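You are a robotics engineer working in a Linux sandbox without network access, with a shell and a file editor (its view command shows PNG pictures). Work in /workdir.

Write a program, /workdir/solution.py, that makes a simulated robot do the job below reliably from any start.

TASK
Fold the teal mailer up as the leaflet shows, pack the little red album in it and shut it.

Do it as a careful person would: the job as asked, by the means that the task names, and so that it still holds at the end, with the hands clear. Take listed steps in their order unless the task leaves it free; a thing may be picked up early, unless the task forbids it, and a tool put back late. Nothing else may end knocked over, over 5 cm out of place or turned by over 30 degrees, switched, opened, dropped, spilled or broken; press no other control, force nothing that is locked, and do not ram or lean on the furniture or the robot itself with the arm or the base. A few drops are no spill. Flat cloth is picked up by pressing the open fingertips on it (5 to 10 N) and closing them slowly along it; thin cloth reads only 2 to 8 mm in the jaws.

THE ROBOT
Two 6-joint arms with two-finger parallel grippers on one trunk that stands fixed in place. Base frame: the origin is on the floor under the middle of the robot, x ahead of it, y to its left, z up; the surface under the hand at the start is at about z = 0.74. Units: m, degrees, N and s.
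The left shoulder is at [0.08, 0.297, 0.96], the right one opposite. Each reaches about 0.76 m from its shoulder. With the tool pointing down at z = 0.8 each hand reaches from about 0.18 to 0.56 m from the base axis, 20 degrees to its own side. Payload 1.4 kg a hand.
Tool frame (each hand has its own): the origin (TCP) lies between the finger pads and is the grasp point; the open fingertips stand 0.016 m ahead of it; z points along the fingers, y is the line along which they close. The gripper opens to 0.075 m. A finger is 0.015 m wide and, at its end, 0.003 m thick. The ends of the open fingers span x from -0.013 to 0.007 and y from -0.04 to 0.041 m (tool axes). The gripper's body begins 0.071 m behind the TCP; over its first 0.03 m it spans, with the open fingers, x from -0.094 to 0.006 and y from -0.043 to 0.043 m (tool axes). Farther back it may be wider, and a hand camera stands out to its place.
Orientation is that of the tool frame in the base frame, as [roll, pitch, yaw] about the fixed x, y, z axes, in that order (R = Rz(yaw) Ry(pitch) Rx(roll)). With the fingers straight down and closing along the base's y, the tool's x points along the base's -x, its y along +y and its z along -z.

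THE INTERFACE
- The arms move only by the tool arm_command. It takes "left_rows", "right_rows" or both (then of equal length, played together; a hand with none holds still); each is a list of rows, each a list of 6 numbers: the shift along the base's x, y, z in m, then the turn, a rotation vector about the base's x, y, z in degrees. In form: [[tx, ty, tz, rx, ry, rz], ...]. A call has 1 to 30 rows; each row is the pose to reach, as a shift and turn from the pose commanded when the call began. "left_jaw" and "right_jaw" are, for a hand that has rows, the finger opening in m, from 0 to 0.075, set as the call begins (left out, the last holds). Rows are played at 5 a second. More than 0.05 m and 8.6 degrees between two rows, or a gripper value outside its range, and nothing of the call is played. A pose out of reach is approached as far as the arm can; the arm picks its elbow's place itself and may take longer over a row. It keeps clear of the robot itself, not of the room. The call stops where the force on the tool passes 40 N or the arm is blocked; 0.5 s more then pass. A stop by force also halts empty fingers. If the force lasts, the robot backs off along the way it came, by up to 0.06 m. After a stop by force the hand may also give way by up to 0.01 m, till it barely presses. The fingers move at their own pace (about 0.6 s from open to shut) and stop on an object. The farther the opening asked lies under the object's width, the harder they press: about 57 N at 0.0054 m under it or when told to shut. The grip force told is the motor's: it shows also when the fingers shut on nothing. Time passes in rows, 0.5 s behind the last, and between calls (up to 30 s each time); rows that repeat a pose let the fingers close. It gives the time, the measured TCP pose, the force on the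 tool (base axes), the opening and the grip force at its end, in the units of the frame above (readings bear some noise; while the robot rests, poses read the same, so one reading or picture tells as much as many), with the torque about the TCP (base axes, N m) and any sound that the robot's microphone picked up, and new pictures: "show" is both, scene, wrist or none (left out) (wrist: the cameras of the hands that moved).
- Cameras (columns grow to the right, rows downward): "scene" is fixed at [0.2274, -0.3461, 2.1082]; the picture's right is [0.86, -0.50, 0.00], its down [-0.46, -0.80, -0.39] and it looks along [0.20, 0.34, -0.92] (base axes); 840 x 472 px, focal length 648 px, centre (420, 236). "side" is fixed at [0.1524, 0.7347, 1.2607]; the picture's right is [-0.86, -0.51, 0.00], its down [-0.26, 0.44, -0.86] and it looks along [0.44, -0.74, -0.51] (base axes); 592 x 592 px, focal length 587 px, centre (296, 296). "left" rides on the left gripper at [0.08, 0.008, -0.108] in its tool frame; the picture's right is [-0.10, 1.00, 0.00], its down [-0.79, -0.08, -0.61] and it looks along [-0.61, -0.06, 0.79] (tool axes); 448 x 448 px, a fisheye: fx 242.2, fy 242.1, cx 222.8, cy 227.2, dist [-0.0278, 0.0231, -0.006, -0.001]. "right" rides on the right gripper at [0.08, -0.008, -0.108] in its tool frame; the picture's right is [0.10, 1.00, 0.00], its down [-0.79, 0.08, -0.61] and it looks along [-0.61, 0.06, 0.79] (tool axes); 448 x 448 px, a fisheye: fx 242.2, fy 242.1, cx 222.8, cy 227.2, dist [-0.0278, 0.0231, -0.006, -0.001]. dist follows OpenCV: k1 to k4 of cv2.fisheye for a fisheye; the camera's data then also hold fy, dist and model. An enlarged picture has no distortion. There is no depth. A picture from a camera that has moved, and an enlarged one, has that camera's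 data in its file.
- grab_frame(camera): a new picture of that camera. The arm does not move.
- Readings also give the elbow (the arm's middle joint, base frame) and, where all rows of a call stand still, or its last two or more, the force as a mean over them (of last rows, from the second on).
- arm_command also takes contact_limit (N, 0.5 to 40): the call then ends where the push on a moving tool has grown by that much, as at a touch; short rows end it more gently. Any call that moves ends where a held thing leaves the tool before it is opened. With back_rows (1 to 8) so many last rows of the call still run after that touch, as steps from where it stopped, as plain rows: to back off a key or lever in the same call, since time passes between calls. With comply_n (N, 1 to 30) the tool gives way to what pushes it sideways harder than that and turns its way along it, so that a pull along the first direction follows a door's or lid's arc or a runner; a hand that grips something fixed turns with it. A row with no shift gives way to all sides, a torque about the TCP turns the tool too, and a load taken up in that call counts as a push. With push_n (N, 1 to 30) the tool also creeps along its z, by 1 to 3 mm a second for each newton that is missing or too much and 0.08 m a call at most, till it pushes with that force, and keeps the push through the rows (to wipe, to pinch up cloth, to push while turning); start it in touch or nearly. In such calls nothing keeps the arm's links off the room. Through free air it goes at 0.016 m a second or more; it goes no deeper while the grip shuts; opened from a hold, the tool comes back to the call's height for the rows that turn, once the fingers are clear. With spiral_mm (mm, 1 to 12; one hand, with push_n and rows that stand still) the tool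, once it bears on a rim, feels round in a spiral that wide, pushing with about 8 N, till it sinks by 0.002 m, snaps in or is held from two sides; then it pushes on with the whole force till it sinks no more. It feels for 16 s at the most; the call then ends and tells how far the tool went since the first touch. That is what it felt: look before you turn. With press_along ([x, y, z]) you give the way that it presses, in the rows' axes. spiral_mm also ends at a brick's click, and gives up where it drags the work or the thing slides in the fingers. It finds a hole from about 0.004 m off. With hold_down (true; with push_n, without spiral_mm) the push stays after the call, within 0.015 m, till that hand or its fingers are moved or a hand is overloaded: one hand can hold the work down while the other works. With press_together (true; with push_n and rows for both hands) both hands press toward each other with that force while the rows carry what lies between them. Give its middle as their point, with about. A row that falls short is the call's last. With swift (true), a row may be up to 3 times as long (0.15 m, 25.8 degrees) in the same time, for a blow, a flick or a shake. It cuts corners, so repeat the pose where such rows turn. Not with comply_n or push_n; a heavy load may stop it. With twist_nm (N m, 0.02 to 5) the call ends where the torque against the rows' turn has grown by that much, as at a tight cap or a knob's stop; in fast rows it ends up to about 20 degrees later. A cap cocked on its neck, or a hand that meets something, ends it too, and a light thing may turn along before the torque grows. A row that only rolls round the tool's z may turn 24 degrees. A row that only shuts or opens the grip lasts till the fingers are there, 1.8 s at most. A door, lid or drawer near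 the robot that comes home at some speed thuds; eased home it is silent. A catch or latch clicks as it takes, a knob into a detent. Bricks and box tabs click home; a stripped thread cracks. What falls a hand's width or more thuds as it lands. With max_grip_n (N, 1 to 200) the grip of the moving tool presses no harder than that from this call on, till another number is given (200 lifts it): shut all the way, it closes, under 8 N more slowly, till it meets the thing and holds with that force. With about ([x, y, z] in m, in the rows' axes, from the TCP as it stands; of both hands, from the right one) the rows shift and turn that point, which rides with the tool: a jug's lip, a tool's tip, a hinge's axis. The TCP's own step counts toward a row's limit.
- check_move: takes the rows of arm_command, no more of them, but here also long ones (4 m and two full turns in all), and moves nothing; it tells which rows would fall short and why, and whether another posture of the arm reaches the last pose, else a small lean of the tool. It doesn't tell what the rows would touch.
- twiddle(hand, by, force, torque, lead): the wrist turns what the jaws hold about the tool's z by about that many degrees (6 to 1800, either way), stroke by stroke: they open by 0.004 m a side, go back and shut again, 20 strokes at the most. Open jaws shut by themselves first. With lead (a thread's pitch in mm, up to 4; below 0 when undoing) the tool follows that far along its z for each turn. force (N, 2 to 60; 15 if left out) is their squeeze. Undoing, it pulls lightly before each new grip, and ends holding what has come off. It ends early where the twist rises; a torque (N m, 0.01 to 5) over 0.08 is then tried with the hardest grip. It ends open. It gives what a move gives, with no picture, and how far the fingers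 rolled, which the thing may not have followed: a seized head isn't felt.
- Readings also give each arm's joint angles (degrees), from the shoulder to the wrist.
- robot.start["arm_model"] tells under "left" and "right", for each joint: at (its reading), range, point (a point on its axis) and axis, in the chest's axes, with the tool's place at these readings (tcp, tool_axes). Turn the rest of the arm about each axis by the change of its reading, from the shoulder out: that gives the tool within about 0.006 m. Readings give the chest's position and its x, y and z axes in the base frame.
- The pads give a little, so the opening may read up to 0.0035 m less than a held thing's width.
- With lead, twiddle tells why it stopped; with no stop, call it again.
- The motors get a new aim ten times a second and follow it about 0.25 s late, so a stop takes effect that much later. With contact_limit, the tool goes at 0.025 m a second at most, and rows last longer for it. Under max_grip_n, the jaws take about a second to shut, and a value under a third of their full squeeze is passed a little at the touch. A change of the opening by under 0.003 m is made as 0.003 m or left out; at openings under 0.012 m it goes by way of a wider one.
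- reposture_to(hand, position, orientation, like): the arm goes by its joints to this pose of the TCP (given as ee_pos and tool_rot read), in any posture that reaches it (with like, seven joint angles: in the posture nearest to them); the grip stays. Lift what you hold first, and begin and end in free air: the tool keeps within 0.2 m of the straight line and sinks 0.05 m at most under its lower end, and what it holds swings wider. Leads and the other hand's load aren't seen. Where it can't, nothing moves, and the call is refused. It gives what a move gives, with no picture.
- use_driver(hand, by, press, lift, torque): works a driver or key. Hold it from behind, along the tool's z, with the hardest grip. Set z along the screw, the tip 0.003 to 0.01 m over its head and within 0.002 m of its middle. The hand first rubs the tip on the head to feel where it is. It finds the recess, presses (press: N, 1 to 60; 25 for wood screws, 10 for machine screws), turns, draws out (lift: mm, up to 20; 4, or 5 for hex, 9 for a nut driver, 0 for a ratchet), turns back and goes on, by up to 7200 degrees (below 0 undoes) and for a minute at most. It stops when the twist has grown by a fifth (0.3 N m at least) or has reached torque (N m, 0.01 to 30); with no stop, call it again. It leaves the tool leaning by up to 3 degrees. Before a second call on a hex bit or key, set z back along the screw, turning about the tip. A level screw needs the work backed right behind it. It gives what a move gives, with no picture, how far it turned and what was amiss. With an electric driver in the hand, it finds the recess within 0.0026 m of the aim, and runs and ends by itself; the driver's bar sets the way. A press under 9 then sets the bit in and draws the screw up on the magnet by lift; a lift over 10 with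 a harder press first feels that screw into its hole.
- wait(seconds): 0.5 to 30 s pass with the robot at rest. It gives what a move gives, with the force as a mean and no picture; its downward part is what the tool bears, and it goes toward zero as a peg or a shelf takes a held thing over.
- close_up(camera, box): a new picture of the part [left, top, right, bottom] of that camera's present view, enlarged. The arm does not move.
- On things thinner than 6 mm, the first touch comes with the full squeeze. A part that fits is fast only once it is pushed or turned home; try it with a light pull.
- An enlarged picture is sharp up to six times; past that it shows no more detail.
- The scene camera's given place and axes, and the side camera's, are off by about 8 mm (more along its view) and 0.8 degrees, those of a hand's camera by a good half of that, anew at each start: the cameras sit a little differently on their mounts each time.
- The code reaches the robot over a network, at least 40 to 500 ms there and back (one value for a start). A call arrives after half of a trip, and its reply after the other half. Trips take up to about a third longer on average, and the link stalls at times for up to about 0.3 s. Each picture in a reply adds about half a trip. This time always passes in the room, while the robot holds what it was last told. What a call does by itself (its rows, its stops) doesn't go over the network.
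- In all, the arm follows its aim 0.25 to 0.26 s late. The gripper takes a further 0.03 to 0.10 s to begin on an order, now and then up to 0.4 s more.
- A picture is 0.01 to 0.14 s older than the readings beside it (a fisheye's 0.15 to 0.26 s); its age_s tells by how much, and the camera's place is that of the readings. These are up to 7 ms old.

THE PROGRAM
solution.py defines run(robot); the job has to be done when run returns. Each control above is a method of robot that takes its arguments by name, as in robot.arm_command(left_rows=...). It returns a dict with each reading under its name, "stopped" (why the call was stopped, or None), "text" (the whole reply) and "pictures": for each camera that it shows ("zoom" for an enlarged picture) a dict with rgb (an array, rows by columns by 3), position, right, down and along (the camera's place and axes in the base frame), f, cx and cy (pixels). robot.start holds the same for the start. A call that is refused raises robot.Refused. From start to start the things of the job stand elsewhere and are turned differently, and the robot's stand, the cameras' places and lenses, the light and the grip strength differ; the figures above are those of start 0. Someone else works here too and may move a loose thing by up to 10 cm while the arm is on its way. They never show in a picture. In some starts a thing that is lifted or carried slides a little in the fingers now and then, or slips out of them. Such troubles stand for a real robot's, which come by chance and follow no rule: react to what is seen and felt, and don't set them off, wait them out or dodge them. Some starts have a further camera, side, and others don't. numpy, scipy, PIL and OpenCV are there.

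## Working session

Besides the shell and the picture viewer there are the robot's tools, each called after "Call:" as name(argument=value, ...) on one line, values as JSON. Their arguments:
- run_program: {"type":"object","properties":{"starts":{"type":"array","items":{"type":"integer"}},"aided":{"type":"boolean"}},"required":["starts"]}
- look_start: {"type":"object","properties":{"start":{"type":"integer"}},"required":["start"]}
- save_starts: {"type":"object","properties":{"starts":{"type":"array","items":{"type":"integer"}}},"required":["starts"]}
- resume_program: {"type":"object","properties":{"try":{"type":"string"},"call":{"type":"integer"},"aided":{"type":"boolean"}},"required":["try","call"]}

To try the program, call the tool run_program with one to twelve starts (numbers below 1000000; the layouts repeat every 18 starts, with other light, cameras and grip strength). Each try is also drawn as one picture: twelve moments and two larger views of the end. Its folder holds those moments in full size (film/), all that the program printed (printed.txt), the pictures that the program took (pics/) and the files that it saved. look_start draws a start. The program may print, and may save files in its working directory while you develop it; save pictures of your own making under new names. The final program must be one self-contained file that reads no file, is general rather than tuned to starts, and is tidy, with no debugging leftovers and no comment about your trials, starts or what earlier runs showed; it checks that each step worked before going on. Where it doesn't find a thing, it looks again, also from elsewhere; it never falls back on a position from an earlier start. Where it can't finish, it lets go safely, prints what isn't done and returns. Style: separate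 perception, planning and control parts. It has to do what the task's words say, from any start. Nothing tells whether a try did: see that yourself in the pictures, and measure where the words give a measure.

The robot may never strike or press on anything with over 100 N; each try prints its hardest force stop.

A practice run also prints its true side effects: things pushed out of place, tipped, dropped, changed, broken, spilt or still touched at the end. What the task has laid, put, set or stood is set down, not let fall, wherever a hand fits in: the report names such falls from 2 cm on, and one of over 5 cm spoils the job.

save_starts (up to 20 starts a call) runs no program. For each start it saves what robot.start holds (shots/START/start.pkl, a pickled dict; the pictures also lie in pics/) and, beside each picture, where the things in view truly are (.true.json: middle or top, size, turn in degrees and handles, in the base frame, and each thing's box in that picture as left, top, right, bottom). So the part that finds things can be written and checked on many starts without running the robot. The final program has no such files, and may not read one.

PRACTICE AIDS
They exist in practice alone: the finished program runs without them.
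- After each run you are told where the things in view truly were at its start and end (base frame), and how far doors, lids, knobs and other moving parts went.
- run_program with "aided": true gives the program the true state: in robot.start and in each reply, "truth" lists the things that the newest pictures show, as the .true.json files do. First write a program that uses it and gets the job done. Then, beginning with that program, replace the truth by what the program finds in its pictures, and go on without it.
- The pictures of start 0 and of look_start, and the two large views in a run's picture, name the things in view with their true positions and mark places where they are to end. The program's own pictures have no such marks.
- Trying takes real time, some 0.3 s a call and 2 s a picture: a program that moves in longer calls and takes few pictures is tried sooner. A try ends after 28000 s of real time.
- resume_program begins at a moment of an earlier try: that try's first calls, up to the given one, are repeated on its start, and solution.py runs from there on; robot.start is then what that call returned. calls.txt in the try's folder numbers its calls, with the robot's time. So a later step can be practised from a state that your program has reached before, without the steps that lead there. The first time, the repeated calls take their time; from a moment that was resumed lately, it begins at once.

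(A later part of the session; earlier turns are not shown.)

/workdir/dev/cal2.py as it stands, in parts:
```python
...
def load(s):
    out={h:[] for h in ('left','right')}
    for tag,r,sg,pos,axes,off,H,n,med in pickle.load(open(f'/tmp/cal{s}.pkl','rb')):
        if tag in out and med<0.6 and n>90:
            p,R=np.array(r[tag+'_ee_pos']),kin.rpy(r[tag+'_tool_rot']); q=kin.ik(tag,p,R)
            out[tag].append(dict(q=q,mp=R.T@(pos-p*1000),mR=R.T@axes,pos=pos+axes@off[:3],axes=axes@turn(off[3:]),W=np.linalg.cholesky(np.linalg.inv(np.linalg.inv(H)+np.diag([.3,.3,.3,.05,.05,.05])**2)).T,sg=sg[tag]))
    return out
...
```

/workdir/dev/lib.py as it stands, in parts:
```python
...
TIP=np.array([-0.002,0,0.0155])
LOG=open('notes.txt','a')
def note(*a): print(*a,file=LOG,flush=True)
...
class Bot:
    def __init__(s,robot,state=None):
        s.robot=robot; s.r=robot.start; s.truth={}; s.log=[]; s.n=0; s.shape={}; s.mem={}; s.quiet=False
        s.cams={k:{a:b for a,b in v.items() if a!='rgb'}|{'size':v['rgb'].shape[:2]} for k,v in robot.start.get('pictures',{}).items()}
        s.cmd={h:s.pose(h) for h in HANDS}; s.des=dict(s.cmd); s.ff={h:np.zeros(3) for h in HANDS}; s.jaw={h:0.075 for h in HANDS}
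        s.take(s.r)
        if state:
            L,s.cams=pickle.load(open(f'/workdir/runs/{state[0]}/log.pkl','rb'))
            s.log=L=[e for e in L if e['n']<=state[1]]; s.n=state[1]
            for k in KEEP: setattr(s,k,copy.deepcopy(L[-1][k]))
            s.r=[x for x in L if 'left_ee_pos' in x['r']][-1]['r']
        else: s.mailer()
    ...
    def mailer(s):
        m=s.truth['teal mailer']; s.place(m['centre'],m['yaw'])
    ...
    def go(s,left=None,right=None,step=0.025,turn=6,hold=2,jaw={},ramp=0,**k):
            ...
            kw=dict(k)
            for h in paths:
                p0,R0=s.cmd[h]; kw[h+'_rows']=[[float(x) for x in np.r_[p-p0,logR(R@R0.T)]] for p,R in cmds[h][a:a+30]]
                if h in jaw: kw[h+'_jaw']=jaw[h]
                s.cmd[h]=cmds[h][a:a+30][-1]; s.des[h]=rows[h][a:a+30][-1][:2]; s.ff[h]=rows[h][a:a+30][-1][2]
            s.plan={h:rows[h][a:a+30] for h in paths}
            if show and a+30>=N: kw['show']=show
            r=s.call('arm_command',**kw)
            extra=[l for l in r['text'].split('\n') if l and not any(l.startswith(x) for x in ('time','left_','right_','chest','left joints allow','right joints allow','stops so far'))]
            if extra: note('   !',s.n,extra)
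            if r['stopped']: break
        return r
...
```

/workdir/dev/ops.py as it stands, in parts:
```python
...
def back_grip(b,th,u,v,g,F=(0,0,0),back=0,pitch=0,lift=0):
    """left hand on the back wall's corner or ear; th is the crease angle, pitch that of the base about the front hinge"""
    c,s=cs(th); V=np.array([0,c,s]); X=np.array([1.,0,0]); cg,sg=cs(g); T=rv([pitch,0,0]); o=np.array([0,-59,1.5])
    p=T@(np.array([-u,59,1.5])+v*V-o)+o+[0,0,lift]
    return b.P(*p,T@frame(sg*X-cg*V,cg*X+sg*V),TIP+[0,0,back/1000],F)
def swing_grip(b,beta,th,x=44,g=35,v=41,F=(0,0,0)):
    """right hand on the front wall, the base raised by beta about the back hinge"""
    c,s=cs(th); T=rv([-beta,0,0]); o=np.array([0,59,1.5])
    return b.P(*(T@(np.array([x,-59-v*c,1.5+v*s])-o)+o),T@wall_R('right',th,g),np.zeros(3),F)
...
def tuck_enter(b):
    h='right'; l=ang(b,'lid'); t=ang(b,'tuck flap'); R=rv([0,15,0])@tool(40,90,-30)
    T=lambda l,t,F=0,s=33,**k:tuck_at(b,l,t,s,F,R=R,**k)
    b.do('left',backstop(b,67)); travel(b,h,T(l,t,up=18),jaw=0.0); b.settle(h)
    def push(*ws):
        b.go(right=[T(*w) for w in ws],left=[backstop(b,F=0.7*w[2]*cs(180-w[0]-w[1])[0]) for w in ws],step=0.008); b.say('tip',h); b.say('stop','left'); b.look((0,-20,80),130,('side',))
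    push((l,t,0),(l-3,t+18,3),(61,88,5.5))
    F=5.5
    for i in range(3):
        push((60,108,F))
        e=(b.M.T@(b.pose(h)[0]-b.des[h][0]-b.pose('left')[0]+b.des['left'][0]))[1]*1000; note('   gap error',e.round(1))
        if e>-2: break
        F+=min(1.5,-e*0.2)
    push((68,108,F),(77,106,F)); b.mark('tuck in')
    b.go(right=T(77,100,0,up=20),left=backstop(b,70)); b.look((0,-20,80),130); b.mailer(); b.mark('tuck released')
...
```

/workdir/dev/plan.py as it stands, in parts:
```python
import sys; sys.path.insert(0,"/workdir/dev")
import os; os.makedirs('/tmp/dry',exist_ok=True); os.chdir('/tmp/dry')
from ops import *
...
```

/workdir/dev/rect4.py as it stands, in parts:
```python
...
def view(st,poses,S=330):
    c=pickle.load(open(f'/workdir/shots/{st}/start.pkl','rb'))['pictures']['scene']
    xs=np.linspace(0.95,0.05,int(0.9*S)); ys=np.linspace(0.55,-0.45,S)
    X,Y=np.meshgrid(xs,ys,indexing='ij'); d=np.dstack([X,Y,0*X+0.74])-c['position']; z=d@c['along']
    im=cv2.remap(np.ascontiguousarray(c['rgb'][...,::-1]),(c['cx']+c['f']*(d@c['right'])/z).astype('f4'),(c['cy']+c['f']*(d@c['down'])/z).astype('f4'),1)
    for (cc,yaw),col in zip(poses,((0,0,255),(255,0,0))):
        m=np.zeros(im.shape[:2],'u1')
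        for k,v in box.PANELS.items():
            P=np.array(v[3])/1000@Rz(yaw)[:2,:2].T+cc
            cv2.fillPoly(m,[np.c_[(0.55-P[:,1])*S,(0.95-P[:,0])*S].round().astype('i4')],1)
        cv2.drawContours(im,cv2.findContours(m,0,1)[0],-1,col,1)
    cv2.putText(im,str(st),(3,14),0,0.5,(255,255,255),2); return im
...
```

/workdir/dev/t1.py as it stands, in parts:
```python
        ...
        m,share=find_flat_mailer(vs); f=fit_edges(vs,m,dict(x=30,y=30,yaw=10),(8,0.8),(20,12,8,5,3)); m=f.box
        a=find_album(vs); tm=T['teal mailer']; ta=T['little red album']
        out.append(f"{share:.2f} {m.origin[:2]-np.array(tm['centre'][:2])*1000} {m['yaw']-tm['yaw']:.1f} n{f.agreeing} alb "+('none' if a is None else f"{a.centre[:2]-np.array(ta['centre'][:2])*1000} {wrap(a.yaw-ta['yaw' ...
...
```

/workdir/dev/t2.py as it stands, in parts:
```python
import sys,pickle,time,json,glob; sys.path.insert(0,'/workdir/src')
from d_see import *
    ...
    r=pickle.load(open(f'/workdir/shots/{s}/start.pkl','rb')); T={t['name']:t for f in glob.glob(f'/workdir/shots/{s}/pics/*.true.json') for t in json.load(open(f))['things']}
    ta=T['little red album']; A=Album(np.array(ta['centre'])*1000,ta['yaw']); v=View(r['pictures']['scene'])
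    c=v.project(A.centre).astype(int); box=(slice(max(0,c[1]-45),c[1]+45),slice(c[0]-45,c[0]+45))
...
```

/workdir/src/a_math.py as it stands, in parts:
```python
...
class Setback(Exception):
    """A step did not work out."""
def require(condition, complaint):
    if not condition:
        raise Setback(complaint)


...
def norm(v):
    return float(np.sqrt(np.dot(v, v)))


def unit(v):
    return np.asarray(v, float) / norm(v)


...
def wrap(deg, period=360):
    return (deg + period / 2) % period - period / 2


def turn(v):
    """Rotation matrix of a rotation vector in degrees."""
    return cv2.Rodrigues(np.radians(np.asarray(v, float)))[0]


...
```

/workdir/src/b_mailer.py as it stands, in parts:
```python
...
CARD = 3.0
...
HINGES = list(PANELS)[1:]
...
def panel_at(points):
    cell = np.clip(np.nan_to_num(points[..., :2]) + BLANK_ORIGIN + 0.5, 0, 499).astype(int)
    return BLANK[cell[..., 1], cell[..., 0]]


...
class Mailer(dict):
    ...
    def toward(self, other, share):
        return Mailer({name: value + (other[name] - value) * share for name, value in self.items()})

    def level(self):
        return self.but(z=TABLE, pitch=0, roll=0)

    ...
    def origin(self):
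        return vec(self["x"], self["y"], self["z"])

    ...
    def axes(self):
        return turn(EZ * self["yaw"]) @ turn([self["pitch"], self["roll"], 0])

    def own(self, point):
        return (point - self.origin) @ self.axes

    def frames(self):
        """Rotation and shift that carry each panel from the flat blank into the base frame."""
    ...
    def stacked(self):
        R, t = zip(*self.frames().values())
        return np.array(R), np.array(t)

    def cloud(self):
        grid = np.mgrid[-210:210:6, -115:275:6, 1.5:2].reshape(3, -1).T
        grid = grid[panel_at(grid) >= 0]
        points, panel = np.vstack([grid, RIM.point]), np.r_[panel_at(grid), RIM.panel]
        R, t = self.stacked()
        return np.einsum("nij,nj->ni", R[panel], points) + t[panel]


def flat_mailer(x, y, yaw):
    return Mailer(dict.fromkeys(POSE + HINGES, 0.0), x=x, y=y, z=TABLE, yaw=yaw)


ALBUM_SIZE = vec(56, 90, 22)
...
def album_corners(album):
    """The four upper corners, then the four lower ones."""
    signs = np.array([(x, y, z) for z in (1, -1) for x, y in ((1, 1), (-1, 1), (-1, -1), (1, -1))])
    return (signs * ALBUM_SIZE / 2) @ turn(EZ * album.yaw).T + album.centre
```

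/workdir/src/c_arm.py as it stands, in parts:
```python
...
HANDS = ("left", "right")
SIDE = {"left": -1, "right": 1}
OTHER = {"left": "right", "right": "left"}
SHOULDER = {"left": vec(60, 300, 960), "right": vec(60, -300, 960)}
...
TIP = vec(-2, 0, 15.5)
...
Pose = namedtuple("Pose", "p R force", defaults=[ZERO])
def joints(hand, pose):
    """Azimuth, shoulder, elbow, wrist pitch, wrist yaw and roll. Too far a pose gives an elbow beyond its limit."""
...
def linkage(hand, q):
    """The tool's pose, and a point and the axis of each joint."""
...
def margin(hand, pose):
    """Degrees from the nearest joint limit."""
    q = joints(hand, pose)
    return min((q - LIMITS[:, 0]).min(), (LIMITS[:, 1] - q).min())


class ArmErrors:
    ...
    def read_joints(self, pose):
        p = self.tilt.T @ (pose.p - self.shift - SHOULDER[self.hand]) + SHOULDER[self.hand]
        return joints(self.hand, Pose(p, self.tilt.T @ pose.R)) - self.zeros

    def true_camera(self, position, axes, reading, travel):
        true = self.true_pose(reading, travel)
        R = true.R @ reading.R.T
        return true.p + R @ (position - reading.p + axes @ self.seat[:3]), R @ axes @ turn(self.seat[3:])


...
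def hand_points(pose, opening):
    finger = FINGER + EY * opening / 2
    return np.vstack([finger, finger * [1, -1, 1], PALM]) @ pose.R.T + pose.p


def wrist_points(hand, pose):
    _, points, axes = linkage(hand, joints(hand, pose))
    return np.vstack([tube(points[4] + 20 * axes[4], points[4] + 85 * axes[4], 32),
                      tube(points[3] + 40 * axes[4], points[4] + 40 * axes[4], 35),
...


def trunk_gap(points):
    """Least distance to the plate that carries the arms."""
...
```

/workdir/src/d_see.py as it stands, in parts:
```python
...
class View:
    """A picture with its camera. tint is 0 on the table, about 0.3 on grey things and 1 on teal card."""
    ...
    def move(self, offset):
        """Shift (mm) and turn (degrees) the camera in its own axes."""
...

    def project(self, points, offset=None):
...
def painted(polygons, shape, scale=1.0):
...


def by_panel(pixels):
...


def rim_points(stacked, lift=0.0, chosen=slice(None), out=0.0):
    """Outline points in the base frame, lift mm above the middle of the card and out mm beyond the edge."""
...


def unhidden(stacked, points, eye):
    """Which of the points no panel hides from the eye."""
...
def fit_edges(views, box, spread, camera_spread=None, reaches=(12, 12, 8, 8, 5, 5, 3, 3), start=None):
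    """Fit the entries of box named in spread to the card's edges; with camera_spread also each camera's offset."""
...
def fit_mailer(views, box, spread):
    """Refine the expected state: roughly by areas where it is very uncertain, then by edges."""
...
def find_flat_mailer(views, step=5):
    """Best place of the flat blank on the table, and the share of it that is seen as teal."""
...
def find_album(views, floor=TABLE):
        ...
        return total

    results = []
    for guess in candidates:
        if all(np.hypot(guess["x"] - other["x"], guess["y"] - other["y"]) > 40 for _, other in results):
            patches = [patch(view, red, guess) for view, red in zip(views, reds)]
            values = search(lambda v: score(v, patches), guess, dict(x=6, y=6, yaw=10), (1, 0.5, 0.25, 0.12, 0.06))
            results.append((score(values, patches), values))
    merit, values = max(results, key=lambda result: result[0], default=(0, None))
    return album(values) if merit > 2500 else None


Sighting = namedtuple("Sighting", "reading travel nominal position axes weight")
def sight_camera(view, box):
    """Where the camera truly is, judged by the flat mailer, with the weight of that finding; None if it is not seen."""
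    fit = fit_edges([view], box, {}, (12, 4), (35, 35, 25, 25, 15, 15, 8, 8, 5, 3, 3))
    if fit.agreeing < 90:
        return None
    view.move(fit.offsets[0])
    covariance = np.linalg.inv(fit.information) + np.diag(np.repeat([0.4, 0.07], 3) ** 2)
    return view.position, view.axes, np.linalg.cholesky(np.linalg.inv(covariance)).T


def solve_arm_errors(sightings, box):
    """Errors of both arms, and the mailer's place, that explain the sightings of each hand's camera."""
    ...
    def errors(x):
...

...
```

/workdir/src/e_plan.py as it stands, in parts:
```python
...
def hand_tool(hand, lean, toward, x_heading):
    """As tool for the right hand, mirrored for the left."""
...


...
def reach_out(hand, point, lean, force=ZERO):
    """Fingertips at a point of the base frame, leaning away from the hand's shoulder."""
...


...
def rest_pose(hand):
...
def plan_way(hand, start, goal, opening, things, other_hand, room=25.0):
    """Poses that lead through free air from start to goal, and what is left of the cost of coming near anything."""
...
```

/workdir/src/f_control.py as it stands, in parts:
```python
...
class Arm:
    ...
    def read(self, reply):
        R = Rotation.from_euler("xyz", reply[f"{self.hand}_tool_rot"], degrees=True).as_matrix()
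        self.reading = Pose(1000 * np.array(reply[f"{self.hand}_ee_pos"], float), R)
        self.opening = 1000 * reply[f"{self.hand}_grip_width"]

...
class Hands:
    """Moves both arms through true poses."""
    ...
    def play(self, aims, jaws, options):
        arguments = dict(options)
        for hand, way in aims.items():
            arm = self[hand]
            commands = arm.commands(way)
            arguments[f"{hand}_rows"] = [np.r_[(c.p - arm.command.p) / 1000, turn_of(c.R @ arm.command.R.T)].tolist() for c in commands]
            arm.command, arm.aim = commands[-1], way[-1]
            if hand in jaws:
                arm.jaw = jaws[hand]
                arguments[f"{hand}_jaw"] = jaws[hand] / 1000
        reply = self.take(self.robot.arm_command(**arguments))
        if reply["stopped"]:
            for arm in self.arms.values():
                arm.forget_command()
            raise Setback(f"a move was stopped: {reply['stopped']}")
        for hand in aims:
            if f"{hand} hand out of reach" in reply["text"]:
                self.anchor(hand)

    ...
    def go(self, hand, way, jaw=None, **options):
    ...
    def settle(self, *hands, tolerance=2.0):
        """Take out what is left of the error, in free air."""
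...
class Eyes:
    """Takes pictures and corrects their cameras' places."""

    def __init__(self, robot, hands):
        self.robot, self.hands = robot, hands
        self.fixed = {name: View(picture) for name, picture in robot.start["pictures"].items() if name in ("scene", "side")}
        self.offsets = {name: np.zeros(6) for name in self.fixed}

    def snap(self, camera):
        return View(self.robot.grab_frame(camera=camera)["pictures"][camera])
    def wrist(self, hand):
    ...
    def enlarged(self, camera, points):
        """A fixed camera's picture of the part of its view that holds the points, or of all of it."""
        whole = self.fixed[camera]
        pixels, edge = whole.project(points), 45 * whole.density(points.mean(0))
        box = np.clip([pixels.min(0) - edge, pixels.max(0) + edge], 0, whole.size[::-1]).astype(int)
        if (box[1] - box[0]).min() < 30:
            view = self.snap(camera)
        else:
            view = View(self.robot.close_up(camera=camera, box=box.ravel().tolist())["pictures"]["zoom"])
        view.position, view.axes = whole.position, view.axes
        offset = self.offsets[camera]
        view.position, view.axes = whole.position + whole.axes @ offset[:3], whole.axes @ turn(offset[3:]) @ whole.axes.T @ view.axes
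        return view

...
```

```bash
cd /workdir/src; python - <<'E'
s=open('f_control.py').read()
a=s.index("        view.position, view.axes = whole.position, view.axes"); b=s.index("        return view\n\n    def views")
s=s[:a]+"        view.move(self.offsets[camera])\n"+s[b:]
open('f_control.py','w').write(s)
s=open('d_see.py').read()
s=s.replace('''    merit, values = max(results, key=lambda result: result[0], default=(0, None))
    return album(values) if merit > 2500 else None''','''    merit, values = max(results, key=lambda result: result[0], default=(0, None))
    return album(values) if merit > 4500 else None''')
open('d_see.py','w').write(s)
s=open('e_plan.py').read()
s+='''

def freedom(hand, pose, opening=0.0, other_hand=None):
    """Millimetres of room toward the robot's body and its joint limits."""
    room = 4 * margin(hand, pose)
    if room > 0:
        points = hand_points(pose, opening)
        room = min(room, trunk_gap(points))
        if other_hand is not None:
            room = min(room, cKDTree(other_hand).query(points)[0].min() - 15)
    return room


def survey_poses(hand, box, random):
    """Endless varied poses over the work place from which the hand's camera sees the flat mailer."""
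    middle = box.origin + 50 * box.axes[:, 1]
    while True:
        R = turn(-90 * EZ) @ hand_tool(hand, random.uniform(0, 60), random.uniform(60, 260), random.uniform(-180, 180))
        tip = random.uniform([280, -110 - 40 * SIDE[hand], TABLE + 60], [500, 190 - 40 * SIDE[hand], TABLE + 150])
        pose = Pose(tip - R @ TIP, R)
        sight = middle - pose.p - R @ vec(80, 0, -108)
        if unit(sight) @ R @ vec(-0.61, 0, 0.79) > 0.8 and norm(sight) > 200 and freedom(hand, pose, 75) > 40:
            points = hand_points(pose, 75)
            if points[:, 2].min() > TABLE + 50 and points[:, 0].max() < 560:
                yield pose


def drag_plan(box, goal):
    """A spot on the flat blank and a lean for each hand's fingertips, and the mailer's states on the way."""
    steps = int(max(norm(goal.origin - box.origin) / 20, abs(goal["yaw"] - box["yaw"]) / 8)) + 1
    states = [box.toward(goal, share) for share in np.linspace(0, 1, steps + 1)]

    def room(choice):
        least = 40
        for state in states[:-1:2] + states[-1:]:
            left, right = (reach_out(hand, state.origin + state.axes @ spot, lean) for hand, (spot, lean) in zip(HANDS, choice))
            least = min(least, freedom("left", left), freedom("right", right, 0, hand_points(left, 0)))
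        return least

    lefts = [(vec(x, y, CARD), lean) for x, y in ((-125, 0), (-110, 85), (-50, 150)) for lean in (20, 5)]
    rights = [(vec(x, y, CARD), lean) for x, y in ((120, 0), (165, 10)) for lean in (20, 35)]
    return dict(zip(HANDS, max(((a, b) for a in lefts for b in rights), key=room))), states


def least_lean(hand, points):
    """The smallest lean with which the fingertips reach all the points."""
    return max(range(10, 80, 5), key=lambda lean: min(10, *(margin(hand, reach_out(hand, p, lean)) for p in points)))
'''
open('e_plan.py','w').write(s)
E
cat > g_job.py <<'E'
from f_control import *

WORK_PLACE = flat_mailer(380, 70, -80)
ALBUM_PARKING = vec(600, -185, TABLE + ALBUM_SIZE[2])


class Bench:
    """What is known of the things on the table, and the moves that all steps share."""

    def __init__(self, robot):
        self.hands = Hands(robot)
        self.eyes = Eyes(robot, self.hands)
        self.box, self.album = None, None
        self.grips, self.locked = {}, set()

    def things(self):
        points = [np.full((1, 3), 1e4)]
        if self.box is not None:
            points.append(self.box.cloud())
        if self.album is not None:
            corners = album_corners(self.album)
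            points += [np.linspace(a, b, 8) for a in corners[:4] for b in corners[:4]]
        return np.vstack(points)

    def travel(self, hand, goal, jaw=None, settle=False):
        """Through free air, round the things and the other hand."""
        arm, other = self.hands[hand], self.hands[OTHER[hand]]
        obstacle = np.vstack([hand_points(other.pose, other.opening), wrist_points(other.hand, other.pose)])
        way, _ = plan_way(hand, arm.aim, goal, max(arm.jaw, jaw or 0), self.things(), obstacle)
        self.hands.go(hand, way, jaw, step=35, swing=8)
        if settle:
            self.hands.settle(hand)

    def rest(self, *hands):
        for hand in hands:
            if norm(self.hands[hand].aim.p - rest_pose(hand).p) > 20:
                self.travel(hand, rest_pose(hand))

    def find_flat(self, hands=()):
        """Search the whole table for the flat mailer, with the hands' cameras too if the fixed ones don't show it."""
        views = [self.eyes.enlarged(camera, vec((150, -250, TABLE), (150, 450, TABLE), (750, 450, TABLE), (750, -250, TABLE)))
                 for camera in self.eyes.fixed] + [self.eyes.wrist(hand) for hand in hands]
        box, share = find_flat_mailer(views)
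        if share < 0.55 and not hands:
            for hand in HANDS:
                self.travel(hand, reach_out(hand, vec(330, -150 * SIDE[hand], TABLE + 230), 5))
            return self.find_flat(HANDS)
        require(share > 0.5, "the flat mailer was not found")
        self.box = fit_edges(views, box, dict(x=30, y=30, yaw=10), (8, 0.8), (20, 12, 8, 5, 3)).box

    def look(self, hands=HANDS, **spread):
        """Update the mailer's state; spread names what is less certain than usual."""
        usual = dict(x=5, y=5, z=0.7, yaw=2, pitch=0.7, roll=0.7, **{name: 2.5 for name in HINGES if name not in self.locked})
        spread = {**usual, **{name.replace("_", " "): sigma for name, sigma in spread.items()}}
        views = self.eyes.views(self.box.cloud(), hands)
        fit = fit_mailer(views, self.box, spread)
        require(fit.agreeing > 40, "the mailer was not seen")
        self.box = fit.box
        return self.box

    def find_album(self, hands=()):
        place = vec((300, -350, TABLE), (300, 100, TABLE), (850, 100, TABLE), (850, -350, TABLE))
        if self.album is not None:
            place = self.album.centre + 110 * np.array([EX, EY, -EX, -EY])
        album = find_album([self.eyes.enlarged("scene", place)] + [self.eyes.wrist(hand) for hand in hands])
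        for point in (vec(480, -200, TABLE + 200), vec(480, -50, TABLE + 200), vec(380, -150, TABLE + 200)):
            if album is None:
                self.travel("right", reach_out("right", point, 20))
                album = find_album([self.eyes.snap("scene"), self.eyes.wrist("right")])
        require(album is not None, "the album was not found")
        self.album = album
        return album


def calibrate(bench):
    """Learn the errors of arms and cameras by looking at the flat mailer from many sides."""
    hands, eyes = bench.hands, bench.eyes
    bench.rest(*HANDS)
    bench.find_flat()
    box, random, sightings = bench.box, np.random.default_rng(1), {hand: [] for hand in HANDS}
    before = fit_edges([eyes.enlarged("scene", box.cloud())], box, dict(x=30, y=30, yaw=10), reaches=(30, 20, 12, 8, 5, 3)).box
    for hand in HANDS:
        arm, poses = hands[hand], survey_poses(hand, box, random)
        waiting = [next(poses) for _ in range(13)]
        while waiting:
            nearest = min(range(len(waiting)), key=lambda i: norm(joints(hand, waiting[i]) - joints(hand, arm.aim)))
            bench.travel(hand, waiting.pop(nearest), jaw=75)
            view = eyes.snap(hand)
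            nominal = view.position, view.axes
            view.position, view.axes = arm.errors.true_camera(*nominal, arm.reading, arm.travel)
            if found := sight_camera(view, box):
                sightings[hand].append(Sighting(arm.reading, arm.travel, nominal, *found))
        require(len(sightings[hand]) >= 8, f"the {hand} hand's camera did not see the mailer")
        bench.rest(hand)
    after = fit_edges([eyes.enlarged("scene", box.cloud())], before, dict(x=30, y=30, yaw=10))
    require(after.agreeing > 120 and norm(after.box.origin - before.origin) < 3, "the mailer was moved")
    errors, bench.box, misfit = solve_arm_errors(sightings, box)
    require(misfit < 1.5, "the pictures of the mailer disagree")
    for hand in HANDS:
        hands[hand].errors = errors[hand]
        hands[hand].aim = hands[hand].pose
    for camera in list(eyes.fixed):
        eyes.offsets[camera] = np.zeros(6)
        fit = fit_edges([eyes.enlarged(camera, bench.box.cloud())], bench.box, {}, (10, 1), (35, 25, 15, 8, 5, 3, 3))
        eyes.offsets[camera] = fit.offsets[0]
        if fit.agreeing < 100 and camera != "scene":
            del eyes.fixed[camera]


def slide_album(bench, goal):
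    """Put the closed fingertips on the album and draw it along the table."""
    hands, hand = bench.hands, "right"
    for _ in range(4):
        top = bench.album.centre + EZ * ALBUM_SIZE[2] / 2
        if norm(top - goal) < 25:
            return
        inward = unit((SHOULDER[hand] - top) * [1, 1, 0]) * (12 if norm(top - SHOULDER[hand]) > 650 else 0)
        lean = least_lean(hand, [top + inward + 40 * EZ, top + inward, goal])
        bench.travel(hand, reach_out(hand, top + inward + 40 * EZ, lean), jaw=0, settle=True)
        if norm(bench.find_album([hand]).centre + EZ * ALBUM_SIZE[2] / 2 - top) > 8:
            continue
        start, end, press = top + inward, goal + inward, -6 * EZ
        hands.go(hand, [reach_out(hand, start, lean), reach_out(hand, start, lean, press)], step=10)
        way = [reach_out(hand, point, lean, press + 2.5 * unit(end - start)) for point in np.linspace(start, end, 6)[1:]]
        hands.go(hand, way + [reach_out(hand, end, lean), reach_out(hand, end + 60 * EZ, lean)], step=12)
        bench.album = bench.album._replace(centre=goal - EZ * ALBUM_SIZE[2] / 2)
        bench.find_album([hand])
    raise Setback("the album could not be slid")


def lay_out(bench):
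    """Make room, and draw the flat mailer to where both hands can work on it."""
    hands = bench.hands
    for _ in range(4):
        bench.rest(*HANDS)
        bench.find_flat()
        box = bench.look((), z=0.01, pitch=0.01, roll=0.01).level()
        spots, states = drag_plan(box, WORK_PLACE)
        swept = np.vstack([state.cloud() for state in states + [flat_mailer(350, 30, -55), flat_mailer(360, 50, -100)]])
        album = bench.find_album()
        if album.centre[0] < 560 or cKDTree(swept).query(album.centre)[0] < 70:
            slide_album(bench, ALBUM_PARKING)
        if norm(box.origin - WORK_PLACE.origin) < 15 and abs(box["yaw"] - WORK_PLACE["yaw"]) < 4:
            return

        def touch(hand, state, up=0, force=ZERO):
            return reach_out(hand, state.origin + state.axes @ spots[hand][0] + up * EZ, spots[hand][1], force)

        for hand in HANDS:
            bench.travel(hand, touch(hand, box, 35), jaw=0)
        if norm(bench.look(x=20, y=20, yaw=6).origin - box.origin) > 8:
            continue
        hands.move({hand: [touch(hand, box), touch(hand, box, force=-8 * EZ)] for hand in HANDS}, step=12)
        hands.move({hand: [touch(hand, b, force=3.5 * unit((touch(hand, b).p - touch(hand, a).p) * [1, 1, 0]) - 8 * EZ)
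                           for a, b in zip(states, states[1:])] for hand in HANDS}, step=10)
        bench.box = WORK_PLACE
        hands.move({hand: [touch(hand, WORK_PLACE, force=-4 * EZ), touch(hand, WORK_PLACE, 60)] for hand in HANDS}, step=12)
    raise Setback("the mailer could not be drawn to the work place")


STEPS = [calibrate, lay_out]
E
cat > ../dev/harness.py <<'E'
"""dev wrapper: notes, truth comparison, overlays, state save/resume"""
import sys,pickle,time,os,traceback,copy; sys.path.insert(0,'/workdir/src')
import g_job,f_control,e_plan,d_see
from g_job import *
np.set_printoptions(precision=1,suppress=True,linewidth=200)
LOG=open('notes.txt','a')
def note(*a): print(*a,file=LOG,flush=True)
ab=lambda k:''.join(w[0] for w in k.split())
TRUE={'front wall':'front','back wall':'back','lid':'lid','tuck flap':'tuck'}
for s in ('left','right'): TRUE.update({f'{s} front ear':f'{s} front ear',f'{s} back ear':f'{s} back ear',f'{s} lid wing':f'{s} wing',f'{s} outer wall':f'{s} outer',f'{s} wall top':f'{s} top',f'{s} inner wall':f'{s} inner'})
class Proxy:
    def __init__(s,robot,side=True):
        s.robot=robot; s.n=0; s.truth={}; s.Refused=robot.Refused; s.start=dict(robot.start); s.last=robot.start; s.take(robot.start)
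        if not side: s.start['pictures']={k:v for k,v in s.start['pictures'].items() if k!='side'}
    def take(s,r):
        if 'left_ee_pos' in r: s.last=r
        for t in r.get('truth') or []: s.truth[t['name'].replace('teal mailer ','')]=dict(t,n=s.n)
    def __getattr__(s,name):
        def call(**k):
            s.n+=1; r=getattr(s.robot,name)(**k); s.take(r)
            extra=[l[:150] for l in r['text'].split('\n') if l and not any(l.startswith(x) for x in ('time','left_','right_','chest','left joints allow','right joints allow','stops so far'))] if name=='arm_command' else []
            if extra: note('   !',s.n,extra)
            return r
        return call
G={}
def draw(view,m,size=400):
    im=np.ascontiguousarray(view.data['rgb'][...,::-1]).copy(); st=m.stacked(); P=rim_points(st); px=view.project(P); vis=unhidden(st,rim_points(st,out=1.0),view.position)
    for p,v in zip(px,vis):
        if v and np.abs(p).max()<5000: cv2.circle(im,(int(p[0]*8),int(p[1]*8)),7,(255,0,255),-1,cv2.LINE_AA,3)
    H,W=im.shape[:2]
    if W>H: c=int(np.clip(np.median(px[:,0]),H//2,W-H//2)); im=im[:,c-H//2:c+H//2]
    return cv2.resize(im,(size,size),interpolation=cv2.INTER_AREA)
def compare(box,since):
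    R=G['robot']; T=R.truth; out=[]; m=T.get('teal mailer')
    if m and m['n']>=since:
        off=G.get('off',np.zeros(3)); p=turn(EZ*off[2])@(np.array([*m['centre'][:2],0])*1000-G.get('c0',ZERO))+G.get('c0',ZERO)+[*off[:2],0]
        out.append(f"dxy={(box.origin-p)[:2].round().astype(int)} dyaw={box['yaw']-m['yaw']-off[2]:.0f} tilt={m['tilt']}")
    for k,v in T.items():
        if k in TRUE and v['n']>=since and (abs(v['now'])>4 or abs(box[TRUE[k]])>4) and not (TRUE[k] in G['bench'].locked and abs(v['now']-90)<3):
            e=box[TRUE[k]]-v['now']; out.append(f"{ab(TRUE[k])}={v['now']:.0f}"+(f"({e:+.0f})" if abs(e)>=2.5 else ''))
    return ' '.join(out)
def fit_logged(views,box,spread):
    R=G['robot']; t=time.time(); fit=d_see.fit_mailer(views,box,spread); m=fit.box
    note(f"  [{R.n}] look {m.origin[:2].round().astype(int)} {m['yaw']:.0f} z{m['z']-TABLE:.0f} p{m['pitch']:.0f} r{m['roll']:.0f} n{fit.agreeing} |",compare(m,R.n-len(views)+1) if R.truth else ' '.join(f"{ab(k)}={m[k]:.0f}" for k in HINGES if abs(m[k])>4 and k not in G['bench'].locked))
    cv2.imwrite(f'look_{R.n:04d}.jpg',np.hstack([draw(v,m) for v in views]))
    pickle.dump(([({k:(cv2.imencode('.png',x)[1] if k=='rgb' else x) for k,x in v.data.items()},v.position,v.axes) for v in views],dict(box),spread,dict(m),{k:v for k,v in R.truth.items() if v['n']>R.n-len(views)},G.get('off'),G.get('c0')),open(f'look_{R.n:04d}.pkl','wb'))
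    return fit
def say(tag,hand,tip=TIP):
    b=G['bench']; a=b.hands[hand]; p=a.pose; r=G['robot'].last
    note(f"  [{G['robot'].n}] {tag} {hand[0]} {b.box.own(p.p+p.R@tip).round().astype(int)} e={((p.p-a.aim.p)@b.box.axes).round().astype(int)} F={(np.array(r[hand+'_contact_force'])@b.box.axes).round().astype(int)} w={a.opening:.1f}")
def way_logged(hand,*a,**k):
    t=time.time(); way,cost=e_plan.plan_way(hand,*a,**k)
    if cost>3: note(f'    [{G["robot"].n}] travel {hand} cost {cost:.1f}')
    return way,cost
def album_logged(views,*a,**k):
    A=d_see.find_album(views,*a,**k); t=G['robot'].truth.get('little red album')
    note(f'  [{G["robot"].n}] album',A and (A.centre.round(),round(A.yaw)),(A.centre[:2]-np.array(t['centre'][:2])*1000-G.get('off',ZERO)[:2],round(wrap(A.yaw-t['yaw'],180))) if A and t else ''); return A
def solve_logged(S,box):
    out=d_see.solve_arm_errors(S,box); pickle.dump((S,dict(box)),open('sightings.pkl','wb')); t=G['robot'].truth.get('teal mailer')
    if t: G['c0']=np.array([*t['centre'][:2],0])*1000; G['off']=np.r_[out[1].origin[:2]-G['c0'][:2],out[1]['yaw']-t['yaw']]
    note('  calib',[len(v) for v in S.values()],f'misfit {out[2]:.2f}','off',G.get('off')); return out
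g_job.fit_mailer=fit_logged; g_job.plan_way=way_logged; g_job.find_album=album_logged; g_job.solve_arm_errors=solve_logged; g_job.say=say; g_job.note=note
def save(name):
    b=G['bench']; R=G['robot']
    st=dict(n=R.n,arms=b.hands.arms,offsets=b.eyes.offsets,fixed={k:v.data for k,v in b.eyes.fixed.items()},bench={k:v for k,v in vars(b).items() if k not in('hands','eyes')},G={k:G[k] for k in('off','c0') if k in G})
    pickle.dump(st,open(f'state_{R.n}.pkl','wb')); note(f'=== {name} done at call {R.n}')
g_job.mark=save
def begin(robot,resume=None,side=True):
    R=G['robot']=Proxy(robot,side)
    if resume:
        st=pickle.load(open(f'/workdir/runs/{resume[0]}/state_{resume[1]}.pkl','rb')); R.n=st['n']; G.update(st['G'])
        b=Bench.__new__(Bench); b.hands=Hands.__new__(Hands); b.hands.robot=R; b.hands.heard=''; b.hands.arms=st['arms']
        b.eyes=Eyes.__new__(Eyes); b.eyes.robot=R; b.eyes.hands=b.hands; b.eyes.offsets=st['offsets']; b.eyes.fixed={k:View(v) for k,v in st['fixed'].items() if side or k=='scene'}; vars(b).update(st['bench'])
    else: b=Bench(R)
    G['bench']=b; return b
def steps(robot,names,resume=None,side=True):
    b=begin(robot,resume,side)
    for f in names:
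        try: f(b)
        except Setback as e: note('SETBACK',f.__name__,e,'at call',G['robot'].n); return
        except Exception: note(traceback.format_exc()[-900:]); return
        save(f.__name__)
E
cat > ../dev/t3.py <<'E'
import sys,pickle,time,json,glob; sys.path.insert(0,'/workdir/src')
from g_job import *
np.set_printoptions(precision=0,suppress=True,linewidth=200)
for s in range(18):
    T={t['name']:t for f in glob.glob(f'/workdir/shots/{s}/pics/*.true.json') for t in json.load(open(f))['things']}; m=T['teal mailer']
    box=flat_mailer(m['centre'][0]*1000,m['centre'][1]*1000,m['yaw']); t=time.time(); spots,states=drag_plan(box,WORK_PLACE)
    room=[min(freedom(h,reach_out(h,st.origin+st.axes@spots[h][0],spots[h][1])) for st in states) for h in HANDS]
    print(s,[(v[0][:2],v[1]) for v in spots.values()],np.array(room),f'{time.time()-t:.1f}',[(k[:6],np.array(v['centre'][:2])*1000) for k,v in T.items() if 'mailer' not in k and 'album' not in k and 'centre' in v])
E
python ../dev/t3.py | sed 's/array//g'; cat > ../solution.py <<'E'
import sys; sys.path.insert(0,'/workdir/dev')
from harness import *
def run(robot): steps(robot,STEPS)
E
```

```text
0 [(([-125.,    0.]), 20), (([120.,   0.]), 20)] [ 81. 102.] 0.1 []
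1 [(([-110.,   85.]), 5), (([120.,   0.]), 20)] [70. 86.] 0.2 []
2 [(([-110.,   85.]), 5), (([120.,   0.]), 20)] [ 44. 138.] 0.2 []
3 [(([-125.,    0.]), 20), (([120.,   0.]), 20)] [ 81. 106.] 0.1 []
4 [(([-110.,   85.]), 20), (([120.,   0.]), 20)] [ 72. 118.] 0.1 []
5 [(([-110.,   85.]), 20), (([120.,   0.]), 35)] [ 48. 129.] 0.1 []
6 [(([-125.,    0.]), 20), (([120.,   0.]), 20)] [ 64. 138.] 0.1 []
7 [(([-125.,    0.]), 20), (([120.,   0.]), 20)] [81. 70.] 0.1 []
8 [(([-125.,    0.]), 20), (([120.,   0.]), 20)] [ 81. 138.] 0.1 []
9 [(([-125.,    0.]), 20), (([120.,   0.]), 20)] [49. 94.] 0.1 []
10 [(([-50., 150.]), 20), (([120.,   0.]), 20)] [ 59. 138.] 0.2 []
11 [(([-125.,    0.]), 20), (([120.,   0.]), 20)] [81. 54.] 0.2 []
12 [(([-125.,    0.]), 20), (([120.,   0.]), 20)] [ 81. 138.] 0.1 []
13 [(([-125.,    0.]), 20), (([120.,   0.]), 20)] [ 55. 138.] 0.2 []
14 [(([-125.,    0.]), 20), (([120.,   0.]), 20)] [ 81. 138.] 0.1 []
15 [(([-50., 150.]), 5), (([120.,   0.]), 20)] [ 48. 129.] 0.2 []
16 [(([-125.,    0.]), 20), (([120.,   0.]), 20)] [ 81. 138.] 0.1 []
17 [(([-110.,   85.]), 20), (([120.,   0.]), 20)] [ 79. 138.] 0.1 []
```

```bash
cd /workdir; mkdir -p dev/old; mv dev/{ops,lib,plan,box,geom,kin,dry,survey,cal1,cal2,cal3,lag,t,rect,rect2,rect3,rect4}.py dev/old/; cat > dev/dry.py <<'E'
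#!/usr/bin/env python3
"""dry.py START : runs solution.py against a fake robot that draws the bench's own belief"""
import sys,os,pickle,json,glob,shutil
shutil.rmtree('/tmp/dry',ignore_errors=True); os.makedirs('/tmp/dry'); os.chdir('/tmp/dry')
sys.path.insert(0,'/workdir'); sys.path.insert(0,'/workdir/dev')
import harness; from harness import *
st=sys.argv[1]
class Fake:
    class Refused(Exception): pass
    def __init__(s):
        s.start=pickle.load(open(f'/workdir/shots/{st}/start.pkl','rb')); s.r={k:v for k,v in s.start.items() if k!='pictures'}
        T={t['name']:t for f in glob.glob(f'/workdir/shots/{st}/pics/*.true.json') for t in json.load(open(f))['things']}; m=T['teal mailer']; a=T['little red album']
        s.box=flat_mailer(m['centre'][0]*1000,m['centre'][1]*1000,m['yaw']); s.album=Album(np.array(a['centre'])*1000,a['yaw']); s.mount={}
        for h in HANDS: A=Arm(h,s.start); v=View(s.start['pictures'][h]); s.mount[h]=(A.reading.R.T@(v.position-A.reading.p),A.reading.R.T@v.axes)
    def rep(s,**k):
        b=G['bench']; r=dict(s.r,stopped=None,text='',heard='click, click',**k)
        for h in HANDS:
            a=b.hands[h]; p,R,_=linkage(h,np.clip(a.errors.read_joints(a.aim)+BACKLASH*a.travel,*LIMITS.T))[0]
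            r[h+'_ee_pos']=list(p/1000); r[h+'_tool_rot']=list(Rotation.from_matrix(R).as_euler('xyz',degrees=True)); r[h+'_grip_width']=max(a.jaw,s.width(h))/1000
        return r
    def width(s,h):
        b=G['bench']; p=b.hands[h].aim.p
        if b.album and norm(p-b.album.centre)<22 and abs(p[2]-b.album.centre[2])<17: return 56
        if b.box is None: return 0
        for k,(R,t) in b.box.frames().items():
            q=(p-t)@R
            if abs(q[2]-1.5)<6 and panel_at(q)==list(PANELS).index(k): return 9 if k.endswith(('outer','inner')) and b.box[k.split()[0]+' top']>60 else 2.2
        return 2.2
    def picture(s,cam,box=None):
        b=G['bench']; d=dict(b.eyes.fixed[cam].data if cam in b.eyes.fixed else s.start['pictures'][cam]); H,W=d['rgb'].shape[:2]
        if box: k=min(W/(box[2]-box[0]),H/(box[3]-box[1])); d.update(f=d['f']*k,cx=(d['cx']-box[0])*k,cy=(d['cy']-box[1])*k)
        if cam in HANDS:
            a=b.hands[cam]; A=a.reading.R@s.mount[cam][1]; d.update(position=(a.reading.p+a.reading.R@s.mount[cam][0])/1000,right=A[:,0],down=A[:,1],along=A[:,2])
        v=View(d)
        if cam in HANDS: v.position,v.axes=a.errors.true_camera(v.position,v.axes,a.reading,a.travel)
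        else: v.move(b.eyes.offsets[cam])
        im=np.zeros((H,W,3),'u1')+np.array([210,155,100],'u1'); stk=(b.box or s.box).stacked()
        im[painted(by_panel(v.project(rim_points(stk))),(H,W))>0]=(60,150,140)
        im[painted([cv2.convexHull(v.project(album_corners(b.album or s.album)).astype('f4'))[:,0]],(H,W))>0]=(150,50,45)
        d['rgb']=im; return d
    def grab_frame(s,camera): return s.rep(pictures={camera:s.picture(camera)})
    def close_up(s,camera,box): return s.rep(pictures={'zoom':s.picture(camera,box)})
    def __getattr__(s,n): return lambda **k:s.rep()
play=Hands.play
def checked(self,aims,jaws,options):
    b=G['bench']; worst=[99]*4; n=max(map(len,aims.values())); near={}
    for i in sorted(set(list(range(0,n,3))+[n-1])):
        P={}
        for h in HANDS:
            w=aims[h][i] if h in aims else self[h].aim; P[h]=hand_points(w,jaws.get(h,self[h].jaw)); L=(P[h]-w.p)@w.R
            worst[1]=min(worst[1],trunk_gap(P[h])); worst[2]=min(worst[2],margin(h,w)); worst[3]=min(worst[3],P[h][L[:,2]<-15][:,2].min()-TABLE)
            if i==n-1 and b.box is not None and h in aims:
                for k,(R,t) in b.box.frames().items():
                    q=(P[h][L[:,2]<-25]-t)@R; q=q[panel_at(q)==list(PANELS).index(k)]
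                    if len(q) and np.abs(q[:,2]-1.5).min()<6: near[h[0]+':'+ab(k)]=round(np.abs(q[:,2]-1.5).min())
            P[h]=np.vstack([P[h],wrist_points(h,w)])
        worst[0]=min(worst[0],cKDTree(P['left']).query(P['right'])[0].min())
    out=[f'{t} {v:.0f}' for t,v,lim in zip(('hands','trunk','joint','table'),worst,(20,15,4,6)) if v<lim]
    if out or near: print(f'call {G["robot"].n+1}:',*out,near or '',[f.name+':'+str(f.lineno) for f in traceback.extract_stack() if 'g_job' in f.filename or 'solution' in f.filename][-1])
    play(self,aims,jaws,options)
Hands.play=checked
import solution
t=time.time(); solution.run(Fake()); print('calls',G['robot'].n,f'{time.time()-t:.0f}s'); os.system("grep -v ' look \\|\\] album' notes.txt | tail -%s"%(sys.argv[2] if len(sys.argv)>2 else 20))
E
python dev/dry.py 15; python dev/dry.py 6
```

```text
  calib [13, 13] misfit 0.21 off None
=== calibrate done at call 64
=== lay_out done at call 92
calls 92 10s
  calib [13, 13] misfit 0.24 off None
=== calibrate done at call 62
=== lay_out done at call 83
calls 83 9s
```

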